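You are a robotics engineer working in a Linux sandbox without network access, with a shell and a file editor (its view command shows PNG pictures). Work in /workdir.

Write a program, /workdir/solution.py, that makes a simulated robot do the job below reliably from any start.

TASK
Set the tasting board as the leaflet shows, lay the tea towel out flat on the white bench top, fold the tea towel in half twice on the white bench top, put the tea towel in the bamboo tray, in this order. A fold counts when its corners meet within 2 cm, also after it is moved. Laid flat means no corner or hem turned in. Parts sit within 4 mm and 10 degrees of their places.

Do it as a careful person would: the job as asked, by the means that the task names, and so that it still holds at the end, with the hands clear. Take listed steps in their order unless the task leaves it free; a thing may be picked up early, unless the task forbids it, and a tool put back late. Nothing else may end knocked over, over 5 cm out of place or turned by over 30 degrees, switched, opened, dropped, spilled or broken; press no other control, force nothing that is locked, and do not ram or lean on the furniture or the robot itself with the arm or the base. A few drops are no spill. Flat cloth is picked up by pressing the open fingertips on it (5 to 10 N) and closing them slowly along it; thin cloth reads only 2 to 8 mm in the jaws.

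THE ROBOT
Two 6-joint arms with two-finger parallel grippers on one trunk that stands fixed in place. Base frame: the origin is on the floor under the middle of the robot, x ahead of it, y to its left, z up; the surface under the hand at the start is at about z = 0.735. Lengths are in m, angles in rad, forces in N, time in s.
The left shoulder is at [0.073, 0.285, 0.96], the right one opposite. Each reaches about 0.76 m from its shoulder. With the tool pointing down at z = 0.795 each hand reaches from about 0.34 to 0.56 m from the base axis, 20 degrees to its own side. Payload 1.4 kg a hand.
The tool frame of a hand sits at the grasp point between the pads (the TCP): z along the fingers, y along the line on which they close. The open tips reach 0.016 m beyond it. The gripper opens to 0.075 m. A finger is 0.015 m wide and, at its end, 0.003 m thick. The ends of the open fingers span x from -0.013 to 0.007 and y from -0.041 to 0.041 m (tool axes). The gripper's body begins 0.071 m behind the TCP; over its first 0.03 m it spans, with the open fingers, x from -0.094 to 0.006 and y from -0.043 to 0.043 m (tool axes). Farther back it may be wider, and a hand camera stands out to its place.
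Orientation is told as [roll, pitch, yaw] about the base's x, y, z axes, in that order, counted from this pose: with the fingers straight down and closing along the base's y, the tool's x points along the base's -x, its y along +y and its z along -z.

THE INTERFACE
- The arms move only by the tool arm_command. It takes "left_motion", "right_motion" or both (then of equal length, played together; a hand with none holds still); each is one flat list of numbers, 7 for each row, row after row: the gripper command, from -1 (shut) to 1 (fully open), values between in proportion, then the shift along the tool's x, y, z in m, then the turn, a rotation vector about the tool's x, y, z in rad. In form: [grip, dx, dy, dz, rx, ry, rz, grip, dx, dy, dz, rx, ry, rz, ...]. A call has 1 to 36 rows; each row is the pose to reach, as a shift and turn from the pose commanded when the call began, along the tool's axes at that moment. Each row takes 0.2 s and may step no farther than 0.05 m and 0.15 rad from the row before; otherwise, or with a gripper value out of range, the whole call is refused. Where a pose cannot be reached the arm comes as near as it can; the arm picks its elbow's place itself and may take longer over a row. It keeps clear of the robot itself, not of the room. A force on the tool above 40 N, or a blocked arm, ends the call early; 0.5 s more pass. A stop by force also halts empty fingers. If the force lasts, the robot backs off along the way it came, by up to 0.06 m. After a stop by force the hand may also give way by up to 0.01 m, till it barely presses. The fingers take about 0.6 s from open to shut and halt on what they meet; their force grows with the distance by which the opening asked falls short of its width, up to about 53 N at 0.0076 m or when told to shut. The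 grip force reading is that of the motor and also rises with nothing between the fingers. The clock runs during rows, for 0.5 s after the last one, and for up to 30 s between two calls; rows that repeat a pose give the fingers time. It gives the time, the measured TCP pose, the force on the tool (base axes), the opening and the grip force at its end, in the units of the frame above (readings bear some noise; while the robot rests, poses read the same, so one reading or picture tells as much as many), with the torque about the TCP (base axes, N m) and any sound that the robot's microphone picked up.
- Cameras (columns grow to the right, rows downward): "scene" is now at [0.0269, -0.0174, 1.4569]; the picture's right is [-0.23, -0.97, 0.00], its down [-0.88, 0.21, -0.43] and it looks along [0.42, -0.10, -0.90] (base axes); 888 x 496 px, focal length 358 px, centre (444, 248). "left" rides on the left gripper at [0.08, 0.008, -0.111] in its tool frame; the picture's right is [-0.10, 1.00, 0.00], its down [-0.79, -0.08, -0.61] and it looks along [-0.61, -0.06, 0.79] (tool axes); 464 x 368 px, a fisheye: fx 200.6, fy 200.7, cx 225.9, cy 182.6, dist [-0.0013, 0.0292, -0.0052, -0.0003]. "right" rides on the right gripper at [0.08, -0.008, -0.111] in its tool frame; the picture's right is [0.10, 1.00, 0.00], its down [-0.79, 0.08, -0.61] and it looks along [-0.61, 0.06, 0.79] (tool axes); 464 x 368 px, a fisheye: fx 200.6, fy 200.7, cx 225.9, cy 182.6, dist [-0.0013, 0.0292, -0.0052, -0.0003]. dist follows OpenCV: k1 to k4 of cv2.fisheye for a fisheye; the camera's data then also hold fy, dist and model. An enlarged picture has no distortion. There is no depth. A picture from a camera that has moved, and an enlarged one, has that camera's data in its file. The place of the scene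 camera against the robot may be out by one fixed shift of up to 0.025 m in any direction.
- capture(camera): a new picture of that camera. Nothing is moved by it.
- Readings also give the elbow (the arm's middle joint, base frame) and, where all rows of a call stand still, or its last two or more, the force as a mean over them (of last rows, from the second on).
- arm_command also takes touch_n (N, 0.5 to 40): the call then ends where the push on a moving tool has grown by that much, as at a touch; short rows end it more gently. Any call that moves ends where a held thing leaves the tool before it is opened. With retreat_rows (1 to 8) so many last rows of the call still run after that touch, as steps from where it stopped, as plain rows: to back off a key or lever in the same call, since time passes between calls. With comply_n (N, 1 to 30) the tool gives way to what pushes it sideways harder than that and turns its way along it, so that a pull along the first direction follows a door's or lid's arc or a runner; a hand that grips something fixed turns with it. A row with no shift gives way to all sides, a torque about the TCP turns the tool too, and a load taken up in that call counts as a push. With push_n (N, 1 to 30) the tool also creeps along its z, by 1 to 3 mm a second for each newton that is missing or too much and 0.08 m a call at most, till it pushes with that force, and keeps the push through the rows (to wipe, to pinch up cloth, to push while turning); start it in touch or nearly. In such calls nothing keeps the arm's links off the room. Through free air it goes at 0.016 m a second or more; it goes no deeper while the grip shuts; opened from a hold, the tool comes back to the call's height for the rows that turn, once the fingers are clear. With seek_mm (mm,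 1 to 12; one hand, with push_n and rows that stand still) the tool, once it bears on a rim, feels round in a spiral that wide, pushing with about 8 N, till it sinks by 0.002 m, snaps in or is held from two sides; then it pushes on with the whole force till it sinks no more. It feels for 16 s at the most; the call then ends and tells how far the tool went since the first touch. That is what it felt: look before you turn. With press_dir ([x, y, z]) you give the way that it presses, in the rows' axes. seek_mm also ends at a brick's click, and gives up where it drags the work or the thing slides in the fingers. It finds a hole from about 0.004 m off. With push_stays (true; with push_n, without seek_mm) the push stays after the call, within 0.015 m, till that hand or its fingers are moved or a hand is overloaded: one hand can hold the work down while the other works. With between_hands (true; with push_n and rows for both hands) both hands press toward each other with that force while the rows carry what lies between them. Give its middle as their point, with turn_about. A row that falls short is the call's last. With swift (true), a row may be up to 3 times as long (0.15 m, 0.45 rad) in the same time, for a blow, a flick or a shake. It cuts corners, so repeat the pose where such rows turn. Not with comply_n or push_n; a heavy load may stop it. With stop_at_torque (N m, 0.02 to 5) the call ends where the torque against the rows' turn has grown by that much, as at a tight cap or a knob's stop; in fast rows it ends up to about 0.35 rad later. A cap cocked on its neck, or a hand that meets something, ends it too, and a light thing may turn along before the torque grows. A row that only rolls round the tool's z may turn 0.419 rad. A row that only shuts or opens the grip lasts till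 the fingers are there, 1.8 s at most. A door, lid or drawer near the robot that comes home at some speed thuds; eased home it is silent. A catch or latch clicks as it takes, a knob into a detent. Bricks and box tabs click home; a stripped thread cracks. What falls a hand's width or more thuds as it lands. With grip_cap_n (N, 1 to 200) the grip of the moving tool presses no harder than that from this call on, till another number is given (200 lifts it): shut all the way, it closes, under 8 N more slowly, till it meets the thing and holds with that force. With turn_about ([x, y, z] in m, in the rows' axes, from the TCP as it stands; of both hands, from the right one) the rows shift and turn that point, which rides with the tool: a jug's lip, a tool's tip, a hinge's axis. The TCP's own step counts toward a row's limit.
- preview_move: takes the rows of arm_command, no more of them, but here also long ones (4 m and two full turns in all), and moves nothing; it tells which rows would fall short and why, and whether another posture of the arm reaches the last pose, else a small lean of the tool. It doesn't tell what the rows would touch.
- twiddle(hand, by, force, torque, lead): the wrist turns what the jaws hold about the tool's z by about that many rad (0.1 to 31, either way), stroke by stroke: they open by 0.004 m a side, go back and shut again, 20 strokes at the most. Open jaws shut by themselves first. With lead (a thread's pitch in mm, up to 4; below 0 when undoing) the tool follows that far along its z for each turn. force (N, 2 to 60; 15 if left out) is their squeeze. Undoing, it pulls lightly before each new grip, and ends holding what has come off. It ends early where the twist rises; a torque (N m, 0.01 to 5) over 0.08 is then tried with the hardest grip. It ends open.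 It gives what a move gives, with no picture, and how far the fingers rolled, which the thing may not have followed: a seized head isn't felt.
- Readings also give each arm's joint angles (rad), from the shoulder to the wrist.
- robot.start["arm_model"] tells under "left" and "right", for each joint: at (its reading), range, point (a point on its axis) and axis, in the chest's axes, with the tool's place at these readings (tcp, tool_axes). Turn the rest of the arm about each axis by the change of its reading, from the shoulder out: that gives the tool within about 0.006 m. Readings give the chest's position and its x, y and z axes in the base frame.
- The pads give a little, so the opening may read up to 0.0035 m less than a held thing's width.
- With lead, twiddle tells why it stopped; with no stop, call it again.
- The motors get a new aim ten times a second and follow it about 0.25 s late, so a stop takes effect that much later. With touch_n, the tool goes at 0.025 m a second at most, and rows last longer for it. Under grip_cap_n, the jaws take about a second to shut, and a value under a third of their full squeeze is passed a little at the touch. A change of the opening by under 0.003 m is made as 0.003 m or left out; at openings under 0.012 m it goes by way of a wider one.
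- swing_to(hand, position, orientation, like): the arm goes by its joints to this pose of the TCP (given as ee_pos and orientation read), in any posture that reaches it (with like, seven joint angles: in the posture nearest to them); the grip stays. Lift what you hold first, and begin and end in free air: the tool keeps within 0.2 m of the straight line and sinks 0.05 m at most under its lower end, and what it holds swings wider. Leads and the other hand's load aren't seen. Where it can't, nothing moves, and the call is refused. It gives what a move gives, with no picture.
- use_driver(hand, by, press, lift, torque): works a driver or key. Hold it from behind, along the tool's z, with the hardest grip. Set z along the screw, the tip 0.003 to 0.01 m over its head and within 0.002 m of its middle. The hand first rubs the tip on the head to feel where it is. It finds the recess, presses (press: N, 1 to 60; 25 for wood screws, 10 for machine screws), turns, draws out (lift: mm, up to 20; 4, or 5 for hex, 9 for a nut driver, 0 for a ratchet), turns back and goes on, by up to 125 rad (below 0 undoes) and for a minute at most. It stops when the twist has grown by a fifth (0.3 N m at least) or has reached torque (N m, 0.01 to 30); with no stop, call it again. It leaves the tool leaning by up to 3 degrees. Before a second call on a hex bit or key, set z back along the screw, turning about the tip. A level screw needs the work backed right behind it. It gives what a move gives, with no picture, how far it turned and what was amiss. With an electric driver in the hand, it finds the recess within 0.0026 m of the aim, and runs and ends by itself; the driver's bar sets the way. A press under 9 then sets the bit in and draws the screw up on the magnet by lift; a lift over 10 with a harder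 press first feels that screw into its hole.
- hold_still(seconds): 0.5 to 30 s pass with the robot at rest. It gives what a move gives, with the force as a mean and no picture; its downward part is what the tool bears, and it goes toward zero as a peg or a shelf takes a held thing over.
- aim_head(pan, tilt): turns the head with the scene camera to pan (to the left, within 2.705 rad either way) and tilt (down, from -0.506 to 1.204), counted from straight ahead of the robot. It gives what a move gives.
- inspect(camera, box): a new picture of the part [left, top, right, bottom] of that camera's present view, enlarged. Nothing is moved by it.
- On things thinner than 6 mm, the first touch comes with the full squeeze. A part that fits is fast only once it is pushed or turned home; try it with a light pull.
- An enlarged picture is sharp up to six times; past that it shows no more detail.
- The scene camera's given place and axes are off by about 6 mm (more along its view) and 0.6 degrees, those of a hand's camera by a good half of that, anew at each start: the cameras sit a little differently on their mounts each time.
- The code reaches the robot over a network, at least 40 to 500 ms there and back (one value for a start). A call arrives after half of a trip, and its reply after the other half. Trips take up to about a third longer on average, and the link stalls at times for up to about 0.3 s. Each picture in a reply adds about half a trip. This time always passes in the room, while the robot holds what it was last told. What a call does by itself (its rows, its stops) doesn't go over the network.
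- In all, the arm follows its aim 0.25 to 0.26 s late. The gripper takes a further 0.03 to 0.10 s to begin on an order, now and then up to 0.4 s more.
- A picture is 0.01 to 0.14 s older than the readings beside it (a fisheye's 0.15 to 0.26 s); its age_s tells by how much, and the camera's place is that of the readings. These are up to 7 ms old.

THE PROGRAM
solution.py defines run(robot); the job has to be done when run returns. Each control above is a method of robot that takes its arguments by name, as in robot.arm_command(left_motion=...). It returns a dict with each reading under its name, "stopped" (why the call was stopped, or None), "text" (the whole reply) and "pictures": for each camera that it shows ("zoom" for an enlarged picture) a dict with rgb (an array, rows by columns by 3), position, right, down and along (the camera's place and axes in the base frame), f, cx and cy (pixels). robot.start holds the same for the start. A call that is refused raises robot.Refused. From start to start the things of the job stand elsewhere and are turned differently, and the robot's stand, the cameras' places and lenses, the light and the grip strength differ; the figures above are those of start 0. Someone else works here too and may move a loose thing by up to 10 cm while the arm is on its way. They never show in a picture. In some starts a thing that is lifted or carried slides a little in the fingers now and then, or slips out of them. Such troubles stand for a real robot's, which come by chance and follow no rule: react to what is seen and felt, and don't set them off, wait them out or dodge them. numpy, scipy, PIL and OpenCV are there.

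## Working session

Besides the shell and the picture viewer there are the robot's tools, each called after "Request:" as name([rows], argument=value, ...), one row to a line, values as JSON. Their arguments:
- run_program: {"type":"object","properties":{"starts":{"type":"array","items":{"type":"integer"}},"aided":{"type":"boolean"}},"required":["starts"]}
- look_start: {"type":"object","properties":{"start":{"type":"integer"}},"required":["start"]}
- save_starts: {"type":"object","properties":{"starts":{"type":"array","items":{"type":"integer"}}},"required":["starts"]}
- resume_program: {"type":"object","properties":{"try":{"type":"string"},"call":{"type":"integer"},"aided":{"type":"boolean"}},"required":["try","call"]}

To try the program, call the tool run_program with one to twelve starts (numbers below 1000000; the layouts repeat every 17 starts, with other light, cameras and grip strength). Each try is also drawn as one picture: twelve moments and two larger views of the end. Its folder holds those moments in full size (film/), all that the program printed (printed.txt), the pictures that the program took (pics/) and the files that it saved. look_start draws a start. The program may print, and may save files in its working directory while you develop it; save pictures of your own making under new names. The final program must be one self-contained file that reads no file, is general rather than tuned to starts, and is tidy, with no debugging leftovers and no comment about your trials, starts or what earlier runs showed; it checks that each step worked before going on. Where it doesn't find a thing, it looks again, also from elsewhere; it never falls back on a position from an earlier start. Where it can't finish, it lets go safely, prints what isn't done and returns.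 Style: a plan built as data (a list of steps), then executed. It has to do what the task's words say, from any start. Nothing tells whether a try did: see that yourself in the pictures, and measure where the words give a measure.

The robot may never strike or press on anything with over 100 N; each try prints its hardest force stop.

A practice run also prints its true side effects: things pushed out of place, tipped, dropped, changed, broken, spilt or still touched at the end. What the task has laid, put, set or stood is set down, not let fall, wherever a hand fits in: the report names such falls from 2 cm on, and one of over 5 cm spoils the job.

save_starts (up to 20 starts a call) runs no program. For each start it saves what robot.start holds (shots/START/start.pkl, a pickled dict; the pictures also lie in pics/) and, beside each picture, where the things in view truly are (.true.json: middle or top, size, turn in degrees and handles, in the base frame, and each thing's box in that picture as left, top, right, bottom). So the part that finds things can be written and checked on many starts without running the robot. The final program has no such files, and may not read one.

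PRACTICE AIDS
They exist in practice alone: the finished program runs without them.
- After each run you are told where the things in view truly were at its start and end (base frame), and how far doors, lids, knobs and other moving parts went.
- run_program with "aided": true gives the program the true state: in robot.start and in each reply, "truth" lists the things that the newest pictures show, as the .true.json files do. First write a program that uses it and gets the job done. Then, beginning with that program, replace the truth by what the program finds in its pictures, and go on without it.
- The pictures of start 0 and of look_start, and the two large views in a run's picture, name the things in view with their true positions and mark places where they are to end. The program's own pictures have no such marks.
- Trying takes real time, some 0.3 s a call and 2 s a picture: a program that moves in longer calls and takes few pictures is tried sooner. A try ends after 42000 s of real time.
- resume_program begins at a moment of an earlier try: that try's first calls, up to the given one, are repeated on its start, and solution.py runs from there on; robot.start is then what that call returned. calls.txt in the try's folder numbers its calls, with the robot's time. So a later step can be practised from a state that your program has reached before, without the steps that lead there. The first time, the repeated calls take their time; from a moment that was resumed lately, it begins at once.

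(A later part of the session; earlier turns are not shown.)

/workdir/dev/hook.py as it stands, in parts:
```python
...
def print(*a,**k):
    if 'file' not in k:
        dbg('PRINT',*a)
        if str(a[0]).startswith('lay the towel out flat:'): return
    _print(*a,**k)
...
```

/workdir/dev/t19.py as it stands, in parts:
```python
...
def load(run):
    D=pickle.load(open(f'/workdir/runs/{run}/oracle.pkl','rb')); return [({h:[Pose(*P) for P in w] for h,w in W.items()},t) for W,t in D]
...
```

```bash
cd /workdir; cat src/f_world.py; sed -n 1,106p src/d_space.py
```

```text
# ---------------------------------------------------------------- what is where

BRISK = {"pace": 0.044, "turn": 0.135}
OPEN_HAND = hand_balls(0.05)
PATIENCE = 12000.0  # seconds after which the towel is not laid out anew


def parked(hand):
    return Pose(np.array([0.06, 0.56 * SIDES[hand], 0.97]), tool_axes(1.5 * SIDES[hand]))


def part_blocks(part):
    pose, kind = upright(part.pose.p, part.pose.yaw), part.kind
    base = pose.p[2]
    if kind is LID:
        return [Block(pose, np.zeros(2), kind.radius, base + 0.013), Block(pose, np.zeros(2), 0.007, base + kind.height)]
    blocks = [Block(pose, np.zeros(2), kind.radius, base + kind.height)]
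    if kind is POT:
        blocks.append(Block(pose, np.array([0.048, 0.0]), 0.005, base + 0.045))
    return blocks


class Job:
    """The robot and what is known of the bench."""

    def __init__(self, robot):
        self.rig = Rig(robot)
        self.scene = self.board_view = None  # the last pictures of the whole bench and of the board
        self.bench = self.board = self.leaflet = self.tray = None
        self.placed = {}  # by seat name: the part's pose in the board's axes
        self.loose, self.cloth_blocks = [], []
        self.held = {}  # by hand: the part in it, posed in the tool's axes
        self.tuned = set()  # the hands whose cameras have been set against their fingers
        self.sighted = set()  # the hands that have been set right by the board or the tray
        self.failed = []  # ways of taking hold that came to nothing
        self.misses = dict.fromkeys(SIDES, 0)  # by hand: how many pinches in a row it has missed
        self.outer = {}  # by hand that holds the towel's edge: the side of the outer finger along the tool's y
        self.place = None  # where the towel is laid out; x points away from the robot
        self.folds = []  # for each fold, the way from the loose edges to its crease
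        self.lays = 0  # how often the towel has been lifted to open it
        self.turned_over = False  # whether it lies as it was turned over, with its far hem turned in
        self.chance = np.random.default_rng(0)

    def has_time(self):
        return self.rig.state["clock"] < PATIENCE

    def blocks(self, without=None, tray_open=False):
        blocks = [*ROBOT_BLOCKS, Block(self.board, BOARD_HALF, 0.0, BOARD_Z)]
        if self.leaflet:
            blocks.append(self.leaflet)
        if self.tray and tray_open:
            wall = upright([TRAY_HALF[0] - 0.004, 0, 0])
            blocks += [Block(self.tray @ upright([0, 0, 0], side * np.pi / 2) @ wall, np.array([0.004, TRAY_HALF[1]]), 0.0,
                             TRAY_RIM_Z) for side in range(4)]
        elif self.tray:
            blocks.append(Block(self.tray, TRAY_HALF, 0.0, TRAY_RIM_Z))
        return blocks + [block for part in self.on_board() + self.loose if part is not without
                         for block in part_blocks(part)]

    def on_board(self):
        return [Part(seat.kind, self.board @ self.placed[seat.name]) for seat in SEATS if seat.name in self.placed]

    def in_open(self, point, margin):
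        """Whether a point is on the bench, and neither on nor behind the leaflet."""
        behind = self.leaflet and beyond_edge(self.leaflet.pose @ upright([0.3, 0, 0]),
                                              self.leaflet.half + [0.31, 0.1], point) < 0
        return beyond_edge(self.bench, BENCH_HALF, point) < -margin and not behind

    def over(self, hand, pose, z, least=0.05):
        """A pose at a height over another, drawn in till it is in reach and clear of the leaflet."""
        pose = drawn_in(self.rig, hand, pose.at_height(z), least)
        for _ in range(24 if self.leaflet else 0):
            if Room([self.leaflet]).gap(pose, OPEN_HAND) > 0.02:
                break
            pose = pose.shifted(-0.005 * at(heading(facing_out(hand, pose.p)), 0))
        return pose

    def round_to(self, hand, a, b):
        """The way of an empty hand between two poses well over the bench."""
        return [self.over(hand, pose, pose.p[2], 0.0) for pose in way_round(self.rig, hand, a, b)]

    def rising(self, hand):
        """The way that lifts an empty hand well over the things on the bench."""
        pose = self.rig.pose(hand)
        return [self.over(hand, pose, z) for z in (0.83, 0.9) if z > pose.p[2] + 0.015] or [pose]

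    def park(self, wanted=SIDES):
        """Takes the arms out of the scene camera's view."""
        rig = self.rig
        hands = [hand for hand in wanted if norm(rig.pose(hand).p - parked(hand).p) > 0.05]
        for hand in [hand for hand in hands if not rig.elbow_up(hand)]:
            rig.swing(hand, parked(hand))
            hands.remove(hand)
        ways = {hand: self.rising(hand) for hand in hands}
        if ways:
            rig.move({hand: way + self.round_to(hand, way[-1], parked(hand)) for hand, way in ways.items()}, **BRISK)
        for hand in [hand for hand in wanted if hand in rig.unsure]:
            rig.swing(hand, parked(hand))

    def way_to(self, hand, pose):
        """The way of an empty hand to well over a pose."""
        up = self.rising(hand)
        return up + self.round_to(hand, up[-1], self.over(hand, pose, max(pose.p[2], 0.9), 0.3))

    def parted(self, poses):
        """Poses of the hands, moved aside toward their shoulders as far as it takes for them to rise and turn freely."""
        balls, room = hand_balls(0.04), Room(self.blocks())
        for _ in range(15 if len(poses) > 1 else 0):
            if arms_gap(poses, balls) > 0.06:
                break
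            steps = {hand: pose.shifted(0.01 * at(unit((shoulder(hand) - pose.p)[:2] + [0.25, 0]), 0))
                     for hand, pose in poses.items()}
            poses = {hand: step if room.gap(step, balls) > 0.015 and self.rig.slack(hand, step) > 0.02 else poses[hand]
                     for hand, step in steps.items()}
        return poses

    def come_to(self, goals, opening):
        """Brings empty hands down to poses from above."""
        rig, aside = self.rig, self.parted(goals)
        rig.move({hand: self.way_to(hand, pose) for hand, pose in aside.items()}, opening, **BRISK)
        rig.move({hand: [self.over(hand, pose, max(pose.p[2], 0.84), 0.02), pose] + [goals[hand]] * (aside is not goals)
                  for hand, pose in aside.items()})

    def survey(self):
        """Looks the bench over with the arms out of the way; gives the picture."""
        rig = self.rig
        self.park()
        view = self.scene = rig.look("scene")
        if self.tray is None:
            tray, score = find_tray(view, WORK_MIDDLE, 0.75, [])
            self.tray = levelled(tray, BENCH_Z) if score > 0.75 else None
        board, close = board_in_scene(rig, view, self.tray)
        if self.board is None:
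            rig.shift_camera("scene", [view, close], UP * (BOARD_Z - board.p[2]))
            board = board.at_height(BOARD_Z)
            self.bench = find_bench(view, robot_mask(rig, view))
            self.placed = {seat.name: seat.place for seat in seats_filled(close, board)}
        else:
            board = Pose(close.on_level(close.project(board.p), BOARD_Z), board.R)
        self.board, self.board_view = levelled(board, BOARD_Z), close
        self.leaflet = find_leaflet(view, self.bench, self.board) or self.leaflet
        others = [block for block in (Block(self.board, BOARD_HALF, 0.0, BOARD_Z), self.leaflet) if block]
        tray, score = find_tray(view, WORK_MIDDLE, 0.75, others)
        if score > 0.55:
            self.tray = levelled(tray, BENCH_Z)
        self.cloth_blocks = self.heap_blocks(view)
        self.loose = self.loose_parts(view) if len(self.placed) < len(SEATS) else []
        dbg("survey", self.board.p, np.degrees(self.board.yaw), list(self.placed), *[(p.kind.name, p.pose.p.round(3).tolist()) for p in self.loose])
        return view

    def heap_blocks(self, view):
        """Posts that stand for the crumpled towel."""
        chart = Chart(WORK_MIDDLE, 0.6, 0.005, BENCH_Z + 0.01)
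        cloth = (chart.draw(view, is_cloth(view)) > 0.5) & (beyond_edge(self.bench, BENCH_HALF, chart.points) < -0.02)
        depth = ndimage.distance_transform_edt(opened(cloth, 1))[::4, ::4] * chart.cell
        return [Block(upright(point), np.zeros(2), 0.011, BENCH_Z + min(0.02 + inset, 0.055))
                for point, inset in zip(chart.points[::4, ::4][depth > 0], depth[depth > 0])]

    def loose_parts(self, view):
        parts = []
        for kind in (POT, LID, CUP):
            for spot in spots_of(kind, view, WORK_MIDDLE, 0.75):
                taken = any(norm(spot - part.pose.p[:2]) < 0.033 for part in self.on_board() + parts)
                if taken or not self.in_open(spot, 0.005):
                    continue
                base = BOARD_Z - 0.002 if beyond_edge(self.board, BOARD_HALF, spot) < 0 else BENCH_Z
                middle = view.on_level(view.project(at(spot, BENCH_Z + 0.7 * kind.height)), base + 0.7 * kind.height)
                close = self.rig.zoom("scene", view, middle + 0.065 * np.concatenate([np.eye(3), -np.eye(3)]))
                fit = fit_part(kind.edges, close, upright(at(middle, base)), [0.005, 0.005, 0.0005], 0.01)
                if fit.share > 0.5:
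                    pose = spout_turn(close, fit.pose, np.arange(-3.1, 3.2, 0.1)) if kind is POT else fit.pose
                    parts.append(Part(kind, levelled(pose, base)))
                else:
                    dbg("not a", kind.name, spot, fit.share)
        return parts

    def hand_view(self, hand):
        """A picture by a hand's camera, whose place is set against the fingertips at the first chance."""
        rig = self.rig
        view = rig.look(hand)
        if hand not in self.tuned and hand not in self.held and rig.width(hand) > 0.03:
            tool = rig.pose(hand)
            fit = fit_pose([view], lambda eye, reach: finger_edges(rig.width(hand)), tool,
                           [0.004, 0.004, 0.004, 0, 0, 0], [0.006, 0.004, 0.002, 0.001])
            dbg("fingers", hand, tool.inverse()(fit.pose.p), fit.share)
            if fit.share > 0.7:
                rig.shift_camera(hand, [view], tool.p - fit.pose.p)
                self.tuned.add(hand)
        return view

    def finger_mask(self, hand, view):
        tool = self.rig.pose(hand)
        return view.covered([tool(cloud) for cloud in finger_clouds(self.rig.width(hand))], 2).astype(np.float32)

    def sight_board(self, hand, view, parts=()):
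        """Sets a hand right by the board as its camera sees it; True if the board is not where it was."""
        hidden = np.maximum(not_board(view), view.covered([part.pose(part.kind.body) for part in parts], 3))
        seen = sight_slab(view, self.board, BOARD_HALF, board_edges, hidden)
        moved = norm(seen.p - self.board.p) > 0.035 or abs(wrap(seen.yaw - self.board.yaw)) > 0.17
        if moved:
            self.board = levelled(seen, BOARD_Z)
        self.rig.register(hand, [view], seen, self.board)
        self.sighted.add(hand)
        return moved

    def sight_tray(self, hand, view):
        """Sets a hand right by the tray as its camera sees it."""
        rim = self.tray.at_height(TRAY_RIM_Z)
        seen = sight_slab(view, rim, TRAY_HALF, tray_edges, not_board(view))
        if norm(seen.p - rim.p) > 0.04:
            raise Trouble("the tray isn't where it was")
        self.rig.register(hand, [view], seen, rim)
        self.sighted.add(hand)


def sight_slab(view, guess, half, edges, hidden):
    """The pose of the board or the tray in a picture by a hand's camera."""
    def fitted(start, reaches):
        return fit_pose([view], edges, start, [0.012, 0.012, 0.008, 0.04, 0.04, 0.08],
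                        [*reaches, 0.006, 0.003, 0.002, 0.001], [hidden])

    fit = fitted(guess, [])
    if fit.share < 0.75:
        chart = Chart(guess.p, 0.27, 0.004, guess.p[2])
        rough, _ = find_slab(chart, wood_evidence(view, chart), half, guess.yaw + np.arange(-0.6, 0.61, 0.06))
        fit = max(fit, *(fitted(start, reaches) for start in (guess, rough) for reaches in ([0.012], [0.02, 0.012])),
                  key=lambda f: f.share)
    dbg("slab seen", (fit.pose.p - guess.p) * 1e3, np.degrees(rotvec(fit.pose.R @ guess.R.T)), fit.share)
    if fit.share < 0.5:
        raise Trouble("the hand's camera doesn't show the board or the tray clearly")
    return fit.pose
# ---------------------------------------------------------------- room for the hands

# An upright block from the bench to its top, with its corners rounded by a radius that adds to its size.
Block = namedtuple("Block", "pose half radius top")
ROBOT_BLOCKS = [Block(upright([-0.04, 0, 0]), np.array([0.2, 0.425]), 0.0, 0.85),
                *(Block(upright(shoulder(hand)), np.zeros(2), 0.08, 1.05) for hand in SIDES)]


def hand_balls(opening):
    """Balls (x, y, z, radius) in the tool's axes that stand for the fingers, the gripper and its camera."""
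    balls = [(x, side * (opening / 2 + 0.002 + 0.06 * back), TIP - 0.003 - back, 0.003 + 0.06 * back)
             for side in (-1, 1) for back in (0.0, 0.01, 0.02, 0.032, 0.044, 0.056)
             for x in np.linspace(0.003, -0.005 - back, 2 + int(back / 0.012))]
    balls += [(x, side * (opening / 2 + 0.004), -0.047, 0.009) for side in (-1, 1) for x in (-0.072, -0.087)]
    balls += [(x, y, -0.085, 0.016) for x in (-0.08, -0.044, -0.008) for y in (-0.03, 0.0, 0.03)]
    balls += [(-0.044, 0, -0.125, 0.04), (-0.044, 0, -0.175, 0.05), (0.08, 0, -0.111, 0.018), (0.035, 0, -0.135, 0.012)]
    return np.array(balls)


def robot_mask(rig, view):
    """The part of a picture that the robot's base, arms and hands take up."""
    cube = np.array(list(itertools.product((-1, 1), repeat=3)))
    clouds = [cube * [0.165, 0.43, 0.05] + [0, 0, 0.8]]
    for hand in SIDES:
        tool, joints, _ = arm_at(hand, joints_for(hand, rig.reading(hand)))
        links = [*joints[1:5], tool([-0.044, 0, -0.09])]
        clouds += [np.concatenate([a + 0.045 * cube, b + 0.045 * cube]) for a, b in zip(links, links[1:])]
        clouds += [tool(ball[:3] + ball[3] * cube) for ball in hand_balls(rig.width(hand))]
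    return view.covered(clouds, 2)


class Room:
    """Blocks to keep clear of."""

    def __init__(self, blocks):
        self.blocks = list(blocks)
        self.middles = np.array([block.pose.p[:2] for block in self.blocks]).reshape(-1, 1, 2)
        self.axes = np.array([block.pose.R[:2, :2] for block in self.blocks]).reshape(-1, 2, 2)
        self.halves = np.array([block.half for block in self.blocks]).reshape(-1, 1, 2)
        self.radii, self.tops = np.array([block[2:] for block in self.blocks]).reshape(-1, 2).T[..., None]

    def distance(self, points):
        outside = np.abs((points[:, :2] - self.middles) @ self.axes) - self.halves
        beside = norm(np.maximum(outside, 0)) + np.minimum(outside.max(-1), 0) - self.radii
        return np.maximum(beside, points[:, 2] - self.tops).min(0, initial=1.0)

    def gap(self, tool, balls):
        """The least distance of balls that ride on the tool."""
        return (self.distance(tool(balls[:, :3])) - balls[:, 3]).min()


def arms_gap(poses, balls):
    """How much room to spare the two hands, and the forearms behind them, leave each other in these poses."""
    gaps = []
    for cloud, margin in ((balls, 0.02), (HULL, 0.014)):
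        left, right = (poses[hand](cloud[:, :3]) for hand in SIDES)
        gaps.append((norm(left[:, None] - right) - cloud[:, 3:] - cloud[:, 3]).min() - margin)
    left, right = (np.linspace(*arm_at(hand, joints_for(hand, poses[hand]))[1][[2, 4]], 7) for hand in SIDES)
    return min(*gaps, norm(left[:, None] - right).min() - 0.13)


def facing_out(hand, point):
    """The heading from a shoulder to a point."""
    return bearing(np.asarray(point)[:2] - shoulder(hand)[:2])


def tool_yaw(pose):
    return wrap(bearing(pose.R[:, 1]) - np.pi / 2)


def drawn_in(rig, hand, pose, least=0.2):
    """The pose, brought toward the shoulder, or else away from the robot, as far as it takes for the arm to reach it."""
    out = at(heading(facing_out(hand, pose.p)), 0)
    shifts = [*np.outer(np.arange(0, 0.2, 0.005), -out), *np.outer(np.arange(0.01, 0.1, 0.01), [1, 0, 0]),
              *np.outer(np.arange(0.02, 0.2, 0.02), out)]
    return next((pose.shifted(by) for by in shifts if rig.slack(hand, pose.shifted(by)) > least), pose)


def way_round(rig, hand, a, b):
    """Poses from a to b round the shoulder, with the wrist turning the way that it can."""
    ends = []
    for pose in (a, b):
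        out = facing_out(hand, pose.p)
        ends.append([out, norm((pose.p - shoulder(hand))[:2]), wrap(tool_yaw(pose) - out), pose.p[2]])
    ends = np.array(ends)
    tilts = [Pose(np.zeros(3), rot(-UP * tool_yaw(pose)) @ pose.R) for pose in (a, b)]
    count = max(2, math.ceil(norm(b.p - a.p) / 0.028), math.ceil(norm(rotvec(a.R.T @ b.R)) / 0.1),
                math.ceil(abs(ends[1, 2] - ends[0, 2]) / 0.2))
    way = []
    for share in np.arange(1, count) / count:
        out, radius, turn, z = ends[0] + share * (ends[1] - ends[0])
        place = at(shoulder(hand)[:2] + radius * heading(out), z)
        way.append(drawn_in(rig, hand, Pose(place, rot(UP * (out + turn)) @ tilts[0].toward(tilts[1], share).R), 0.05))
    return way + [b]


def way_over(rig, hand, b, balls, room, spare=0.014):
    """The lowest way that rises from where the hand is, keeps clear of the room and ends straight over b."""
    a = rig.pose(hand)
    for z in np.arange(max(a.p[2], b.p[2]), max(a.p[2], b.p[2]) + 0.2, 0.005):
        up, over = (drawn_in(rig, hand, pose.at_height(z), 0.02) for pose in (a, b))
        way = way_round(rig, hand, up, over)
        ends = min(room.gap(up, balls), room.gap(over, balls), spare)
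        if ends > 0.4 * spare and all(room.gap(pose, balls) >= ends - 0.001 for pose in way):
            break
    return [up, *way]
```

```bash
cd /workdir; for s in 228 235; do echo == $s; cat runs/062_start$s/printed.txt; grep -E " (PRINT|LAY|MEND|STEP|BUG|STOP) " runs/062_start$s/dbg.txt | cut -c1-150 | awk 'NR<=22 || NR%40==0'| head -50; done; ls runs/*/views.pkl | wc -l
```

```text
== 228
put the cup 3 in its place: the hand's camera doesn't show the cup clearly
time up in lay the towel out flat 3
real 10321 clock 2142.1 calls 1847
   0    0.0 STEP look the bench over
  11    6.5 STEP put the teapot in its place
  81   82.9 STEP put the lid in its place
 127  132.8 STEP put the cup 1 in its place
 189  199.7 STEP put the cup 2 in its place
 238  252.1 STEP put the cup 3 in its place
 277  300.3 PRINT put the cup 3 in its place: the hand's camera doesn't show the cup clearly
 336  364.8 STEP lay the towel out flat
 344  378.0 LAY lay_out 0.011
 384  448.9 LAY lay_out 0.011
 420  517.1 LAY lay_out 0.011
 448  563.9 STOP  ('l', [0.367, 0.059, 1.035], [-1.2, 0.2, -1.2]) ('r', [0.447, -0.103, 1.037], [3.7, 1.2, 2.3]) gap 0.052
 449  564.9 STOP  ('l', [0.367, 0.059, 1.035], [-1.5, 0.6, -1.1]) ('r', [0.447, -0.105, 1.037], [3.8, 1.4, 1.3]) gap 0.053
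 450  565.9 STOP  ('l', [0.367, 0.059, 1.035], [-2.2, 1.5, -1.6]) ('r', [0.446, -0.105, 1.037], [4.2, 1.4, 1.5]) gap 0.053
 451  566.8 STOP  ('l', [0.367, 0.059, 1.036], [-2.5, 2.1, -3.4]) ('r', [0.446, -0.105, 1.037], [3.2, 1.4, 0.9]) gap 0.053
 452  567.8 STOP  ('l', [0.367, 0.059, 1.036], [-1.7, 2.0, -1.3]) ('r', [0.446, -0.105, 1.037], [3.7, 0.6, 2.1]) gap 0.053
 453  568.8 STOP  ('l', [0.367, 0.059, 1.036], [-1.2, 0.5, -1.1]) ('r', [0.446, -0.105, 1.038], [3.5, 1.5, 1.4]) gap 0.053
 454  569.8 STOP  ('l', [0.366, 0.058, 1.036], [0.2, 1.3, -0.8]) ('r', [0.446, -0.106, 1.037], [3.7, 1.9, 2.3]) gap 0.052
 455  570.8 STOP  ('l', [0.366, 0.057, 1.036], [-0.3, 1.1, -1.0]) ('r', [0.446, -0.106, 1.037], [3.6, 1.2, 1.7]) gap 0.052
 456  571.8 STOP  ('l', [0.365, 0.057, 1.036], [-0.8, 0.3, -0.9]) ('r', [0.446, -0.106, 1.037], [3.3, 1.7, 1.5]) gap 0.052
 457  572.8 STOP  ('l', [0.365, 0.056, 1.036], [-2.2, 1.9, -1.7]) ('r', [0.446, -0.106, 1.037], [3.7, 1.5, 1.6]) gap 0.052
 458  573.8 STOP  ('l', [0.364, 0.055, 1.037], [-0.4, 3.1, -0.6]) ('r', [0.446, -0.106, 1.037], [3.5, 2.5, 1.5]) gap 0.051
 476  591.5 STOP  ('l', [0.356, 0.043, 1.038], [-1.0, 2.0, -2.0]) ('r', [0.445, -0.107, 1.037], [2.8, 0.9, 1.3]) gap 0.044
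 516  631.4 STOP  ('l', [0.336, 0.018, 1.042], [0.8, 1.9, -1.0]) ('r', [0.444, -0.108, 1.038], [1.9, -0.1, 0.9]) gap 0.036
 556  671.4 STOP  ('l', [0.306, -0.009, 1.046], [-2.3, 6.1, -4.2]) ('r', [0.445, -0.109, 1.039], [1.8, -0.3, 0.3]) gap 0.043
 596  711.9 STOP  ('l', [0.28, -0.025, 1.042], [1.4, -0.7, 0.8]) ('r', [0.444, -0.11, 1.039], [0.9, 0.2, -0.8]) gap 0.051
 636  752.2 STOP  ('l', [0.251, -0.036, 1.033], [1.1, 0.0, 0.7]) ('r', [0.444, -0.11, 1.04], [0.4, 0.0, 0.1]) gap 0.065
 676  791.7 STOP  ('l', [0.227, -0.043, 1.021], [2.7, -2.6, 1.0]) ('r', [0.441, -0.11, 1.04], [0.3, 0.5, -0.6]) gap 0.084
 716  830.9 STOP  ('l', [0.206, -0.047, 1.01], [3.8, -1.4, 0.2]) ('r', [0.428, -0.108, 1.037], [-3.0, 1.1, 0.0]) gap 0.102
 756  870.5 STOP  ('l', [0.187, -0.047, 0.995], [6.0, -1.8, 1.6]) ('r', [0.413, -0.107, 1.033], [-4.9, 0.7, 0.3]) gap 0.125
 796  910.3 STOP  ('l', [0.168, -0.045, 0.981], [8.2, -1.9, 2.1]) ('r', [0.397, -0.106, 1.03], [-6.5, 1.2, 0.1]) gap 0.152
 836  949.9 STOP  ('l', [0.166, -0.045, 0.98], [8.6, 0.0, 1.1]) ('r', [0.394, -0.105, 1.028], [-4.5, 2.5, 0.0]) gap 0.153
 876  989.2 STOP  ('l', [0.165, -0.045, 0.979], [7.8, -1.0, 0.6]) ('r', [0.392, -0.106, 1.029], [-4.7, 1.8, -0.7]) gap 0.152
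 916 1028.6 STOP  ('l', [0.164, -0.045, 0.978], [7.4, -1.4, 2.0]) ('r', [0.392, -0.106, 1.029], [-6.2, 2.2, 0.3]) gap 0.151
 956 1068.0 STOP  ('l', [0.164, -0.044, 0.978], [7.5, -1.0, 1.5]) ('r', [0.392, -0.107, 1.029], [-6.0, 1.5, -1.4]) gap 0.151
 996 1107.7 STOP  ('l', [0.164, -0.044, 0.978], [7.5, -1.0, 1.8]) ('r', [0.39, -0.108, 1.032], [-3.4, 2.6, 0.1]) gap 0.146
1036 1147.0 STOP  ('l', [0.164, -0.044, 0.977], [6.8, -0.9, 1.8]) ('r', [0.388, -0.11, 1.033], [-2.9, 1.8, 1.3]) gap 0.143
1076 1186.3 STOP  ('l', [0.163, -0.044, 0.977], [6.8, -2.0, 1.8]) ('r', [0.388, -0.11, 1.033], [-5.3, 1.7, -0.5]) gap 0.142
1116 1226.0 STOP  ('l', [0.163, -0.044, 0.977], [6.8, -1.8, 0.6]) ('r', [0.387, -0.111, 1.033], [-4.3, 1.4, -0.7]) gap 0.140
1156 1308.8 STOP  ('l', [0.163, -0.044, 0.977], [6.8, -1.1, 0.7]) ('r', [0.387, -0.112, 1.034], [-5.5, 2.3, -0.7]) gap 0.139
1196 1356.3 STOP  ('l', [0.163, -0.044, 0.977], [6.9, -1.3, 1.5]) ('r', [0.387, -0.112, 1.035], [-5.4, 1.6, -0.9]) gap 0.138
1236 1404.5 STOP  ('l', [0.163, -0.044, 0.977], [6.5, -2.3, 1.2]) ('r', [0.387, -0.112, 1.035], [-6.1, 1.9, -0.6]) gap 0.138
1276 1451.3 STOP  ('l', [0.163, -0.044, 0.977], [6.0, -1.8, 1.3]) ('r', [0.387, -0.112, 1.035], [-6.5, 2.1, -1.5]) gap 0.137
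1316 1499.1 STOP  ('l', [0.163, -0.044, 0.977], [6.1, -2.9, 1.1]) ('r', [0.387, -0.112, 1.036], [-6.3, 1.9, -1.9]) gap 0.137
1356 1546.4 STOP  ('l', [0.163, -0.044, 0.978], [7.0, -1.7, 1.4]) ('r', [0.387, -0.112, 1.036], [-6.5, 1.2, -1.4]) gap 0.137
1396 1593.6 STOP  ('l', [0.163, -0.044, 0.978], [6.2, -1.2, 2.0]) ('r', [0.385, -0.114, 1.037], [-4.6, 1.8, -0.5]) gap 0.133
1436 1640.5 STOP  ('l', [0.163, -0.044, 0.978], [7.1, -1.6, 0.9]) ('r', [0.383, -0.118, 1.04], [-4.0, 3.1, -0.5]) gap 0.127
1476 1687.5 STOP  ('l', [0.163, -0.045, 0.978], [6.2, -1.5, 1.6]) ('r', [0.382, -0.119, 1.041], [-5.8, 2.3, -3.1]) gap 0.126
1516 1734.5 STOP  ('l', [0.163, -0.045, 0.978], [6.3, -1.5, 1.0]) ('r', [0.382, -0.119, 1.041], [-5.7, 2.4, -2.8]) gap 0.125
1556 1781.6 STOP  ('l', [0.163, -0.045, 0.978], [7.0, -2.2, 2.0]) ('r', [0.382, -0.119, 1.042], [-5.1, 2.4, -0.2]) gap 0.125
== 235
spread FAILED 0.88 [6 2 5 1] L8 t3319
spread FAILED 0.88 [6 2 5 1] L0 t4327
   0    0.0 STEP look the bench over
  11    5.7 STEP put the teapot in its place
  84   77.2 STEP put the lid in its place
 153  138.4 STEP put the cup 1 in its place
 199  179.5 STEP put the cup 2 in its place
 244  222.4 STEP put the cup 3 in its place
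 341  300.8 STEP lay the towel out flat
 349  311.7 LAY lay_out 0.011
 385  372.0 LAY lay_out 0.011
 404  403.4 PRINT lay the towel out flat: the fingers didn't catch the towel
 412  415.1 LAY lay_out 0.011
 448  469.4 LAY lay_out 0.011
 481  532.9 LAY lay_out 0.011
 515  585.2 LAY lay_out 0.011
 550  637.3 LAY lay_out 0.011
 607  709.2 MEND 14 0.0203
 626  739.6 MEND 15 0.0404
 629  739.6 MEND 13 0.0113
 652  785.2 MEND 3 0.016
 685  830.4 LAY turn_over 0.038
 695  846.6 STOP  ('l', [0.362, 0.137, 0.769], [-0.7, 0.6, -1.8]) ('r', [0.339, -0.122, 0.769], [-1.0, -0.2, 1.0]) gap -0.030
 696  847.4 STOP  ('l', [0.362, 0.137, 0.769], [0.4, 1.5, -1.4]) ('r', [0.339, -0.122, 0.769], [-0.8, -1.0, 1.1]) gap -0.030
 748  928.2 STOP  ('l', [0.482, 0.049, 0.902], [-2.4, 1.7, -0.7]) ('r', [0.304, -0.068, 0.896], [0.1, -0.8, -0.8]) gap -0.005
 880 1139.4 PRINT lay the towel out flat: the left hand's way is out of reach
1001 1333.7 PRINT lay the towel out flat: the right hand's way is out of reach
1111 1497.7 MEND 15 0.0324
1235 1694.6 MEND 15 0.0323
1334 1848.1 MEND 15 0.0323
1451 2039.5 STOP  ('l', [0.488, 0.035, 0.89], [1.3, -0.5, -0.1]) ('r', [0.303, -0.065, 0.888], [-1.0, -2.7, -0.3]) gap -0.006
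1579 2246.1 MEND 15 0.0323
1701 2445.9 MEND 15 0.0323
1797 2594.7 STEP lay the towel out flat
1917 2797.7 STOP  ('l', [0.49, 0.036, 0.79], [-5.1, 3.2, 0.2]) ('r', [0.3, -0.07, 0.789], [-1.8, -2.7, 0.1]) gap 0.006
58
```

```bash
cd /workdir; grep -n -E "^ *(42[0-9]|43[0-9]|44[0-9]) " runs/062_start228/dbg.txt | cut -c1-210 | tail -22; echo; grep -E "^ *(68[0-9]|69[0-9]|70[0-9]|71[0-9]|72[0-9]) " runs/062_start235/dbg.txt | cut -c1-200 | head -60; cd dev; python3 - <<'E'
import pickle
for s,ns in (('228',(448,449,600)),('235',(695,696,748))):
    c=pickle.load(open(f'/workdir/runs/062_start{s}/calls.pkl','rb'))
    for e in c:
        if e['n'] in ns: print(s,e['n'],len(e['k'].get('left_motion',[]))//7,[l for l in e['st']['text'].split('\n') if 'reach' in l][:2])
E
```

```text
285: 420  517.1 PREVIEW ok
286: 420  517.1 pair 0.3892 0.7173 0.7454 ('right', [0.49, -0.005], 1.75, np.float64(0.52)) ('left', [0.301, 0.066], -2.62, np.float64(0.58))
287: 420  517.1 LAY lay_out 0.011
288: 425  535.0 cloth seen right [ 0.739 -8.377  2.364] [ 0.658  0.612 -0.094] 0.5979
289: 427  536.7 cloth seen left [ 1.393 -5.41   4.395] [-0.458 -1.103 -0.475] 0.6108
290: 430  540.5 tip seen right [  7.5 -18.5   0. ] 0.1107
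291: 432  542.2 cloth seen right [ 1.421 -2.526 -0.135] [ 0.327  0.267 -0.024] 0.5083
292: 432  542.2 hover right [-0.626  3.32   7.958]
293: 434  544.5 tip seen right [  8.5 -18.    0. ] 0.0525
294: 436  546.2 cloth seen right [ 1.526 -4.401 -0.1  ] [-0.699 -0.372 -0.422] 0.4483
295: 436  546.2 pressed right 0.342 [ 0.374  2.519 -0.1  ] [-4.5, -2.0, 8.9]
296: 438  548.6 tip seen left [ 8.5 16.5  0. ] 0.2849
297: 440  550.2 cloth seen left [2.315 1.378 0.906] [ 0.268 -0.502  0.468] 0.5864
298: 440  550.2 hover left [-3.796 -0.601  5.718]
299: 442  552.5 tip seen left [10.5 17.   0. ] 0.304
300: 444  554.3 cloth seen left [-3.546  0.733  0.207] [-0.854  0.316 -0.16 ] 0.5348
301: 444  554.3 pressed left 4.0818 [-3.742  1.112 -0.119] [-1.0, -0.3, 7.1]
302: 444  554.3 TRUE pressed 0.72 0.759 [[524, 7, 735], [281, 101, 736], [281, -171, 736], [373, -200, 736]] ('l', [297, 68, 736], 46.8) ('r', [491, -3, 736], 46.4)
303: 446  559.1 TRUE shut 0.66 0.761 [[487, 5, 735], [304, 71, 736], [280, -164, 737], [385, -192, 736]] ('l', [307, 54, 736], 2.4) ('r', [482, -1, 735], 2.2)
304: 447  560.5 TRUE lifted 0.66 0.77 [[484, 8, 736], [307, 67, 742], [280, -164, 737], [385, -192, 736]] ('l', [309, 54, 751], 2.4) ('r', [480, -1, 743], 2.2)
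305: 448  563.9 STOP  ('l', [0.367, 0.059, 1.035], [-1.2, 0.2, -1.2]) ('r', [0.447, -0.103, 1.037], [3.7, 1.2, 2.3]) gap 0.052
306: 449  564.9 STOP  ('l', [0.367, 0.059, 1.035], [-1.5, 0.6, -1.1]) ('r', [0.447, -0.105, 1.037], [3.8, 1.4, 1.3]) gap 0.053

 680  820.8 TRUE crimp 0 0.87 0.763 [[570, 129, 741], [325, 105, 737], [348, -124, 739], [548, -164, 736]] ('r', [316, 132, 738], 45.6)
 684  830.4 survey [ 0.508 -0.406  0.751] -87.507 ['teapot', 'lid', 'cup 1', 'cup 2', 'cup 3']
 685  830.4 TRUE look 0.87 0.763 [[570, 129, 741], [325, 105, 737], [348, -124, 739], [548, -164, 736]]
 685  830.4 GAPS False 48/5 7/5 0/1 32/16 |5,0,0 |0,0,0 |0,0,1 |11,19,38 0.9135
 685  830.4 PREVIEW ok
 685  830.4 LAY turn_over 0.038
 689  841.7 cloth seen left [-1.538 -4.366  3.484] [ 0.402 -0.227 -0.489] 0.7931
 691  842.9 cloth seen right [ 3.096 -9.173 -9.109] [ 0.56   0.717 -0.126] 0.4246
 694  845.7 tip seen left [ 1.  17.5  0. ] 0.844
 694  845.7 hover left [ 1.203 17.801  8.448]
 695  846.6 STOP  ('l', [0.362, 0.137, 0.769], [-0.7, 0.6, -1.8]) ('r', [0.339, -0.122, 0.769], [-1.0, -0.2, 1.0]) gap -0.030
 696  847.4 STOP  ('l', [0.362, 0.137, 0.769], [0.4, 1.5, -1.4]) ('r', [0.339, -0.122, 0.769], [-0.8, -1.0, 1.1]) gap -0.030
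 697  848.1 STOP  ('l', [0.362, 0.137, 0.769], [-0.2, -0.6, -0.9]) ('r', [0.339, -0.122, 0.769], [-1.0, -0.1, 0.7]) gap -0.030
 698  848.9 STOP  ('l', [0.362, 0.137, 0.769], [-0.6, 0.3, -1.9]) ('r', [0.339, -0.122, 0.769], [-0.3, -0.6, 0.9]) gap -0.030
 698  848.9  
 698  848.9 PRINT lay the towel out flat: the left hand's way is out of reach
 702  854.4 STOP  ('l', [0.364, 0.135, 0.906], [0.5, 0.9, -1.3]) ('r', [0.341, -0.121, 0.887], [-2.2, -1.9, -2.3]) gap -0.032
 707  863.2 survey [ 0.508 -0.406  0.751] -87.5066 ['teapot', 'lid', 'cup 1', 'cup 2', 'cup 3']
 708  863.2 TRUE look 0.88 0.761 [[570, 129, 741], [324, 107, 737], [347, -123, 740], [548, -164, 736]]
 708  863.2 GAPS False 48/5 7/5 1/1 30/15 |4,0,0 |0,0,0 |0,0,0 |8,14,32 0.9267
 708  863.2 MEND 15 0.0323
 708  863.2 PREVIEW left hand would fall short: row 32, 33 (row 32: the arm would meet the other arm; short by 0.01 m and 0.0 rad; another posture of the arm reaches the last pose)
 708  863.2 PREVIEW ok
 708  863.2 PREVIEW ok
 708  863.2 PREVIEW left hand would fall short: row 32, 33 (row 32: the arm would meet the other arm; short by 0.01 m and 0.0 rad; another posture of the arm reaches the last pose)
 708  863.2 PREVIEW ok
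 708  863.2 PREVIEW ok
 708  863.2 PREVIEW left hand would fall short: row 32, 33 (row 32: the arm would meet the other arm; short by 0.01 m and 0.0 rad; another posture of the arm reaches the last pose)
 708  863.2 PREVIEW ok
 708  863.2 PREVIEW ok
 708  863.2 PREVIEW left hand would fall short: row 32, 33 (row 32: the arm would meet the other arm; short by 0.01 m and 0.0 rad; another posture of the arm reaches the last pose)
 708  863.2 PREVIEW ok
 708  863.2 PREVIEW ok
 710  863.2 survey [ 0.508 -0.406  0.751] -87.502 ['teapot', 'lid', 'cup 1', 'cup 2', 'cup 3']
 711  863.2 TRUE look 0.88 0.761 [[570, 129, 741], [324, 107, 737], [347, -123, 740], [548, -164, 736]]
 711  863.2 GAPS False 48/5 7/5 1/1 30/15 |4,0,0 |0,0,0 |0,0,0 |9,14,32 0.9267
 711  863.2 MEND 14 0.014
 711  863.2 PREVIEW ok
 713  875.2 STOP  ('l', [0.489, 0.038, 0.79], [-6.4, 4.5, 0.5]) ('r', [0.302, -0.072, 0.788], [-1.6, -2.0, 0.3]) gap 0.004
 713  875.2  
 713  875.2 PRINT lay the towel out flat: the right hand's way is out of reach
 717  879.9 STOP  ('l', [0.49, 0.035, 0.893], [0.5, -0.6, -1.1]) ('r', [0.303, -0.069, 0.894], [-0.4, -1.2, -1.3]) gap -0.003
 722  887.5 survey [ 0.508 -0.406  0.751] -87.5023 ['teapot', 'lid', 'cup 1', 'cup 2', 'cup 3']
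 723  887.5 TRUE look 0.88 0.761 [[570, 129, 741], [324, 107, 737], [347, -123, 740], [548, -164, 736]]
 723  887.5 GAPS False 48/5 7/5 1/1 30/15 |4,0,0 |0,0,0 |0,0,0 |9,14,32 0.9267
 723  887.5 MEND 15 0.0324
 723  887.5 PREVIEW left hand would fall short: row 26 (row 26: the arm would meet the other arm; short by 0.023 m and 0.035 rad; another posture of the arm reaches the last pose)
 723  887.5 PREVIEW ok
 723  887.5 PREVIEW ok
 723  887.5 PREVIEW left hand would fall short: row 26 (row 26: the arm would meet the other arm; short by 0.023 m and 0.035 rad; another posture of the arm reaches the last pose)
 723  887.5 PREVIEW ok
 723  887.5 PREVIEW ok
 723  887.5 PREVIEW left hand would fall short: row 25 (row 25: the arm would meet the other arm; short by 0.034 m and 0.052 rad; another posture of the arm reaches the last pose)
 723  887.5 PREVIEW ok
 723  887.5 PREVIEW ok
 723  887.5 PREVIEW left hand would fall short: row 26 (row 26: the arm would meet the other arm; short by 0.023 m and 0.035 rad; another posture of the arm reaches the last pose)
 723  887.5 PREVIEW ok
 723  887.5 PREVIEW ok
 725  887.5 survey [ 0.508 -0.406  0.751] -87.5009 ['teapot', 'lid', 'cup 1', 'cup 2', 'cup 3']
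 726  887.5 TRUE look 0.88 0.761 [[570, 129, 741], [324, 107, 737], [347, -123, 740], [548, -164, 736]]
228 448 32 ['left hand out of reach, approached as far as the arm can: row 13 (row 13: joint 6 at its end (1 is at the shoulder); short by 0.003 m and 0.105 rad)']
228 449 20 ['left hand out of reach, approached as far as the arm can: row 1 (row 1: joint 6 at its end (1 is at the shoulder); short by 0.003 m and 0.105 rad)']
228 600 19 ['left hand out of reach, approached as far as the arm can: row 1 (row 1: joint 4, 6 at its end (1 is at the shoulder); short by 0.003 m and 0.105 rad)']Traceback (most recent call last):
  File "<stdin>", line 3, in <module>
FileNotFoundError: [Errno 2] No such file or directory: '/workdir/runs/062_start235/calls.pkl'
```

```bash
cd /workdir; wc -l runs/062_*/calls.txt; tail -3 runs/062_start235/calls.txt; tail -3 runs/062_start235/dbg.txt | cut -c1-200; awk '{print $2,$3,$4}' runs/062_start235/calls.txt | sed 's/[0-9.]//g' | sort | uniq -c; for s in 222 223; do awk '{print $2,$3,$4}' runs/062_start$s/calls.txt | sed 's/[0-9.]//g' | sort | uniq -c; done; ls -la runs/062_start235; for d in runs/062_*; do echo $d; cat $d/printed.txt; done
```

```text
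  1493 runs/062_start221/calls.txt
  2232 runs/062_start222/calls.txt
  1794 runs/062_start223/calls.txt
  1871 runs/062_start224/calls.txt
  1354 runs/062_start225/calls.txt
  1525 runs/062_start226/calls.txt
  1478 runs/062_start227/calls.txt
  1851 runs/062_start228/calls.txt
  1833 runs/062_start229/calls.txt
  1516 runs/062_start232/calls.txt
  2971 runs/062_start235/calls.txt
  1488 runs/062_start236/calls.txt
 21406 total
2969 2811.6 s capture
2970 2820.3 s inspect
2971 2850.3 s inspect
1917 2797.7 PRINT lay the towel out flat: the right hand's way is out of reach
1921 2803.4 STOP  ('l', [0.49, 0.034, 0.89], [0.4, 0.7, -1.5]) ('r', [0.302, -0.067, 0.89], [-0.7, -1.9, -1.4]) gap -0.006
1926 2811.5 survey [ 0.508 -0.406  0.751] -87.5086 ['teapot', 'lid', 'cup 1', 'cup 2', 'cup 3']
      1  s aim_head
    902  s arm_command
    290  s capture
    115  s hold_still
    461  s inspect
   1044  s preview_move
    158  s swing_to
      1  s aim_head
   1021  s arm_command
    409  s capture
    353  s hold_still
    394  s inspect
     51  s preview_move
      3  s swing_to
      1  s aim_head
    860  s arm_command
    280  s capture
    224  s hold_still
    326  s inspect
     83  s preview_move
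     20  s swing_to
total 1484
drwxr-xr-x   2 agent agent    4096 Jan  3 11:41 .
drwxr-xr-x 148 agent agent    4096 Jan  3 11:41 ..
-rw-r--r--   1 agent agent   72556 Jan  1  1970 calls.txt
-rw-r--r--   1 agent agent  210647 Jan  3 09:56 dbg.txt
-rw-r--r--   1 agent agent 1065666 Jan  1  1970 film.png
-rw-r--r--   1 agent agent      76 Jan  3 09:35 printed.txt
-rw-r--r--   1 agent agent  149237 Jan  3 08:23 solution.py
runs/062_start221
spread  1.0 [1 1 3 2] L4 t1079
fold_on  0.51 [4 8] L4 t1305
fold_ag  0.26 [ 8 11 13] L4 t1783
check_t  0.27 [ 8  8 11] L4 t1992
spread  0.97 [1 1 1 9] L7 t3698
fold_on  0.51 [5 8] L7 t3880
fold_ag  0.25 [15 15 19] L7 t4307
check_t  0.25 [14 15 16] L7 t4486
time up in lay the towel out flat 14
real 8512 clock 2354.8 calls 1463
runs/062_start222
spread  0.94 [7 1 1 2] L4 t1352
fold_on  0.51 [14 38] L4 t1619
spread  0.97 [ 1 12  9  1] L7 t2894
fold_on  0.5 [ 3 68] L7 t3124
time up in lay the towel out flat 31
real 8547 clock 3071.2 calls 2181
runs/062_start223
spread  0.98 [4 3 1 9] L15 t4013
fold_on  0.5 [7 8] L15 t4267
fold_ag  0.31 [69 82 87] L15 t6037
turn the towel to the tray: the corners of the folded towel don't meet
spread  0.97 [1 1 1 1] L7 t8036
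fold_on  0.52 [ 9 10] L7 t8314
time up in fold the towel in half again 7
real 8520 clock 2836.3 calls 1711
runs/062_start224
spread  0.93 [ 3  1  1 10] L20 t6288
fold the towel in half: the fingers didn't catch the towel
fold the towel in half: the towel doesn't lie flat
fold_on FAILED 0.93 [268 274] L20 t6528
spread  0.94 [ 3  1  1 10] L9 t8171
fold the towel in half: the fingers didn't catch the towel
fold the towel in half: the towel doesn't lie flat
fold_on FAILED 0.93 [261 274] L9 t8367
real 8367 clock 3021.6 calls 1807
runs/062_start225
spread  0.95 [8 6 7 6] L8 t2702
fold_on  0.51 [11 19] L8 t2898
fold_ag  0.25 [12 13 14] L8 t3391
check_t  0.27 [12 14 16] L8 t3591
time up in lay the towel out flat 13
real 8587 clock 2227.1 calls 1321
runs/062_start226
spread FAILED 0.81 [14 11 15  7] L28 t6937
spread FAILED 0.81 [14 11 15  7] L0 t6961
spread FAILED 0.81 [14 11 15  7] L0 t6986
spread FAILED 0.81 [14 11 15  7] L0 t7009
real 7009 clock 2412.5 calls 1476
runs/062_start227
spread  0.98 [ 6 10  4  2] L4 t1523
fold_on  0.51 [9 9] L4 t1713
fold_ag  0.24 [31 44 48] L4 t2235
check the towel in the tray: the corners of the folded towel don't meet
check_t FAILED 0.33 [ 82 102 112] L4 t2496
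spread  0.92 [ 5  5  6 13] L18 t7220
fold the towel in half: the fingers didn't catch the towel
fold the towel in half: the fingers didn't catch the towel
fold the towel in half: the fingers didn't catch the towel
fold_on FAILED 0.92 [261 282] L18 t7719
real 7719 clock 2309.1 calls 1424
runs/062_start228
put the cup 3 in its place: the hand's camera doesn't show the cup clearly
time up in lay the towel out flat 3
real 10321 clock 2142.1 calls 1847
runs/062_start229
put the teapot in its place: the teapot doesn't go into its place
put the lid in its place: the hand's camera doesn't show the lid clearly
put the cup 3 in its place: the hand's camera doesn't show the board or the tray clearly
time up in lay the towel out flat 26
real 8737 clock 2742.1 calls 1794
runs/062_start232
put the cup 3 in its place: the hand's camera doesn't show the board or the tray clearly
spread  0.96 [6 1 5 2] L5 t1993
fold_on  0.5 [6 9] L5 t2233
fold_ag  0.29 [33 39 52] L5 t2845
check_t  0.29 [38 46 59] L5 t3042
time up in lay the towel out flat 16
real 8526 clock 2559.4 calls 1472
runs/062_start235
spread FAILED 0.88 [6 2 5 1] L8 t3319
spread FAILED 0.88 [6 2 5 1] L0 t4327
runs/062_start236
spread  0.97 [4 1 7 3] L3 t1362
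fold_on  0.5 [10 11] L3 t1666
fold_ag  0.26 [ 9 10 11] L3 t2135
check_t  0.27 [ 8  9 11] L3 t2324
spread  0.94 [13  1  2 17] L17 t6229
fold the towel in half: the fingers didn't catch the towel
fold the towel in half: the fingers didn't catch the towel
fold the towel in half: the towel doesn't lie flat
fold_on FAILED 0.91 [259 273] L17 t6607
spread  0.94 [13  1  6  1] L2 t7449
fold the towel in half: the fingers didn't catch the towel
fold the towel in half: the fingers didn't catch the towel
fold the towel in half: the towel doesn't lie flat
fold_on FAILED 0.91 [247 274] L2 t7779
real 7778 clock 2477.1 calls 1463
```

```bash
cd /workdir; tail -32 runs/062_start235/calls.txt | tr '\n' ';'; echo; python3 - <<'E'
import glob,collections
for d in sorted(glob.glob('runs/062_*')):
    L=[l.split() for l in open(d+'/calls.txt')]
    t=[float(l[1]) for l in L]; k=[l[3] for l in L]
    s=collections.Counter()
    for i in range(1,len(L)): s[k[i]]+=t[i]-t[i-1]
    npic=sum(x in('capture','inspect') for x in k)
    print(d[-3:],npic,{a:round(b) for a,b in s.items()}, max(t[i]-t[i-1] for i in range(1,len(L)) if k[i]=='inspect').__round__(1))
E
```

```text
2940 2778.9 s swing_to;2941 2779.0 s capture;2942 2779.2 s inspect;2943 2779.6 s inspect;2944 2781.1 s preview_move;2945 2781.4 s preview_move;2946 2781.5 s preview_move;2947 2781.7 s preview_move;2948 2781.7 s preview_move;2949 2781.8 s preview_move;2950 2782.4 s preview_move;2951 2782.5 s preview_move;2952 2782.6 s preview_move;2953 2782.8 s preview_move;2954 2782.9 s preview_move;2955 2782.9 s preview_move;2956 2783.0 s capture;2957 2784.4 s inspect;2958 2786.3 s inspect;2959 2789.0 s preview_move;2960 2795.9 s arm_command;2961 2797.7 s arm_command;2962 2798.5 s arm_command;2963 2800.6 s arm_command;2964 2801.7 s arm_command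;2965 2803.4 s arm_command;2966 2809.8 s arm_command;2967 2810.6 s swing_to;2968 2811.5 s swing_to;2969 2811.6 s capture;2970 2820.3 s inspect;2971 2850.3 s inspect;
221 526 {'arm_command': 1963, 'capture': 47, 'inspect': 75, 'hold_still': 243, 'preview_move': 27} 1.1
222 803 {'arm_command': 2423, 'capture': 61, 'inspect': 102, 'hold_still': 429, 'preview_move': 53, 'swing_to': 3} 1.3
223 606 {'arm_command': 2253, 'capture': 74, 'inspect': 128, 'hold_still': 293, 'preview_move': 70, 'swing_to': 20} 1.1
224 676 {'arm_command': 2291, 'capture': 110, 'inspect': 182, 'hold_still': 364, 'preview_move': 67, 'swing_to': 8} 1.4
225 455 {'arm_command': 1730, 'capture': 77, 'inspect': 101, 'hold_still': 275, 'preview_move': 37, 'swing_to': 7} 2.3
226 568 {'arm_command': 1778, 'capture': 83, 'inspect': 186, 'hold_still': 305, 'preview_move': 51, 'swing_to': 8} 30.4
227 532 {'arm_command': 1901, 'capture': 42, 'inspect': 81, 'hold_still': 241, 'preview_move': 43, 'swing_to': 1} 0.8
228 203 {'arm_command': 1956, 'capture': 25, 'inspect': 53, 'hold_still': 102, 'preview_move': 4, 'swing_to': 2} 1.0
229 654 {'arm_command': 2061, 'capture': 92, 'inspect': 159, 'hold_still': 387, 'preview_move': 39, 'swing_to': 5} 30.2
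232 546 {'arm_command': 1930, 'capture': 92, 'inspect': 177, 'hold_still': 306, 'preview_move': 55} 30.3
235 751 {'arm_command': 2159, 'capture': 17, 'inspect': 149, 'hold_still': 122, 'preview_move': 277, 'swing_to': 125} 30.0
236 543 {'arm_command': 2013, 'capture': 64, 'inspect': 108, 'hold_still': 262, 'preview_move': 29, 'swing_to': 2} 0.9
```

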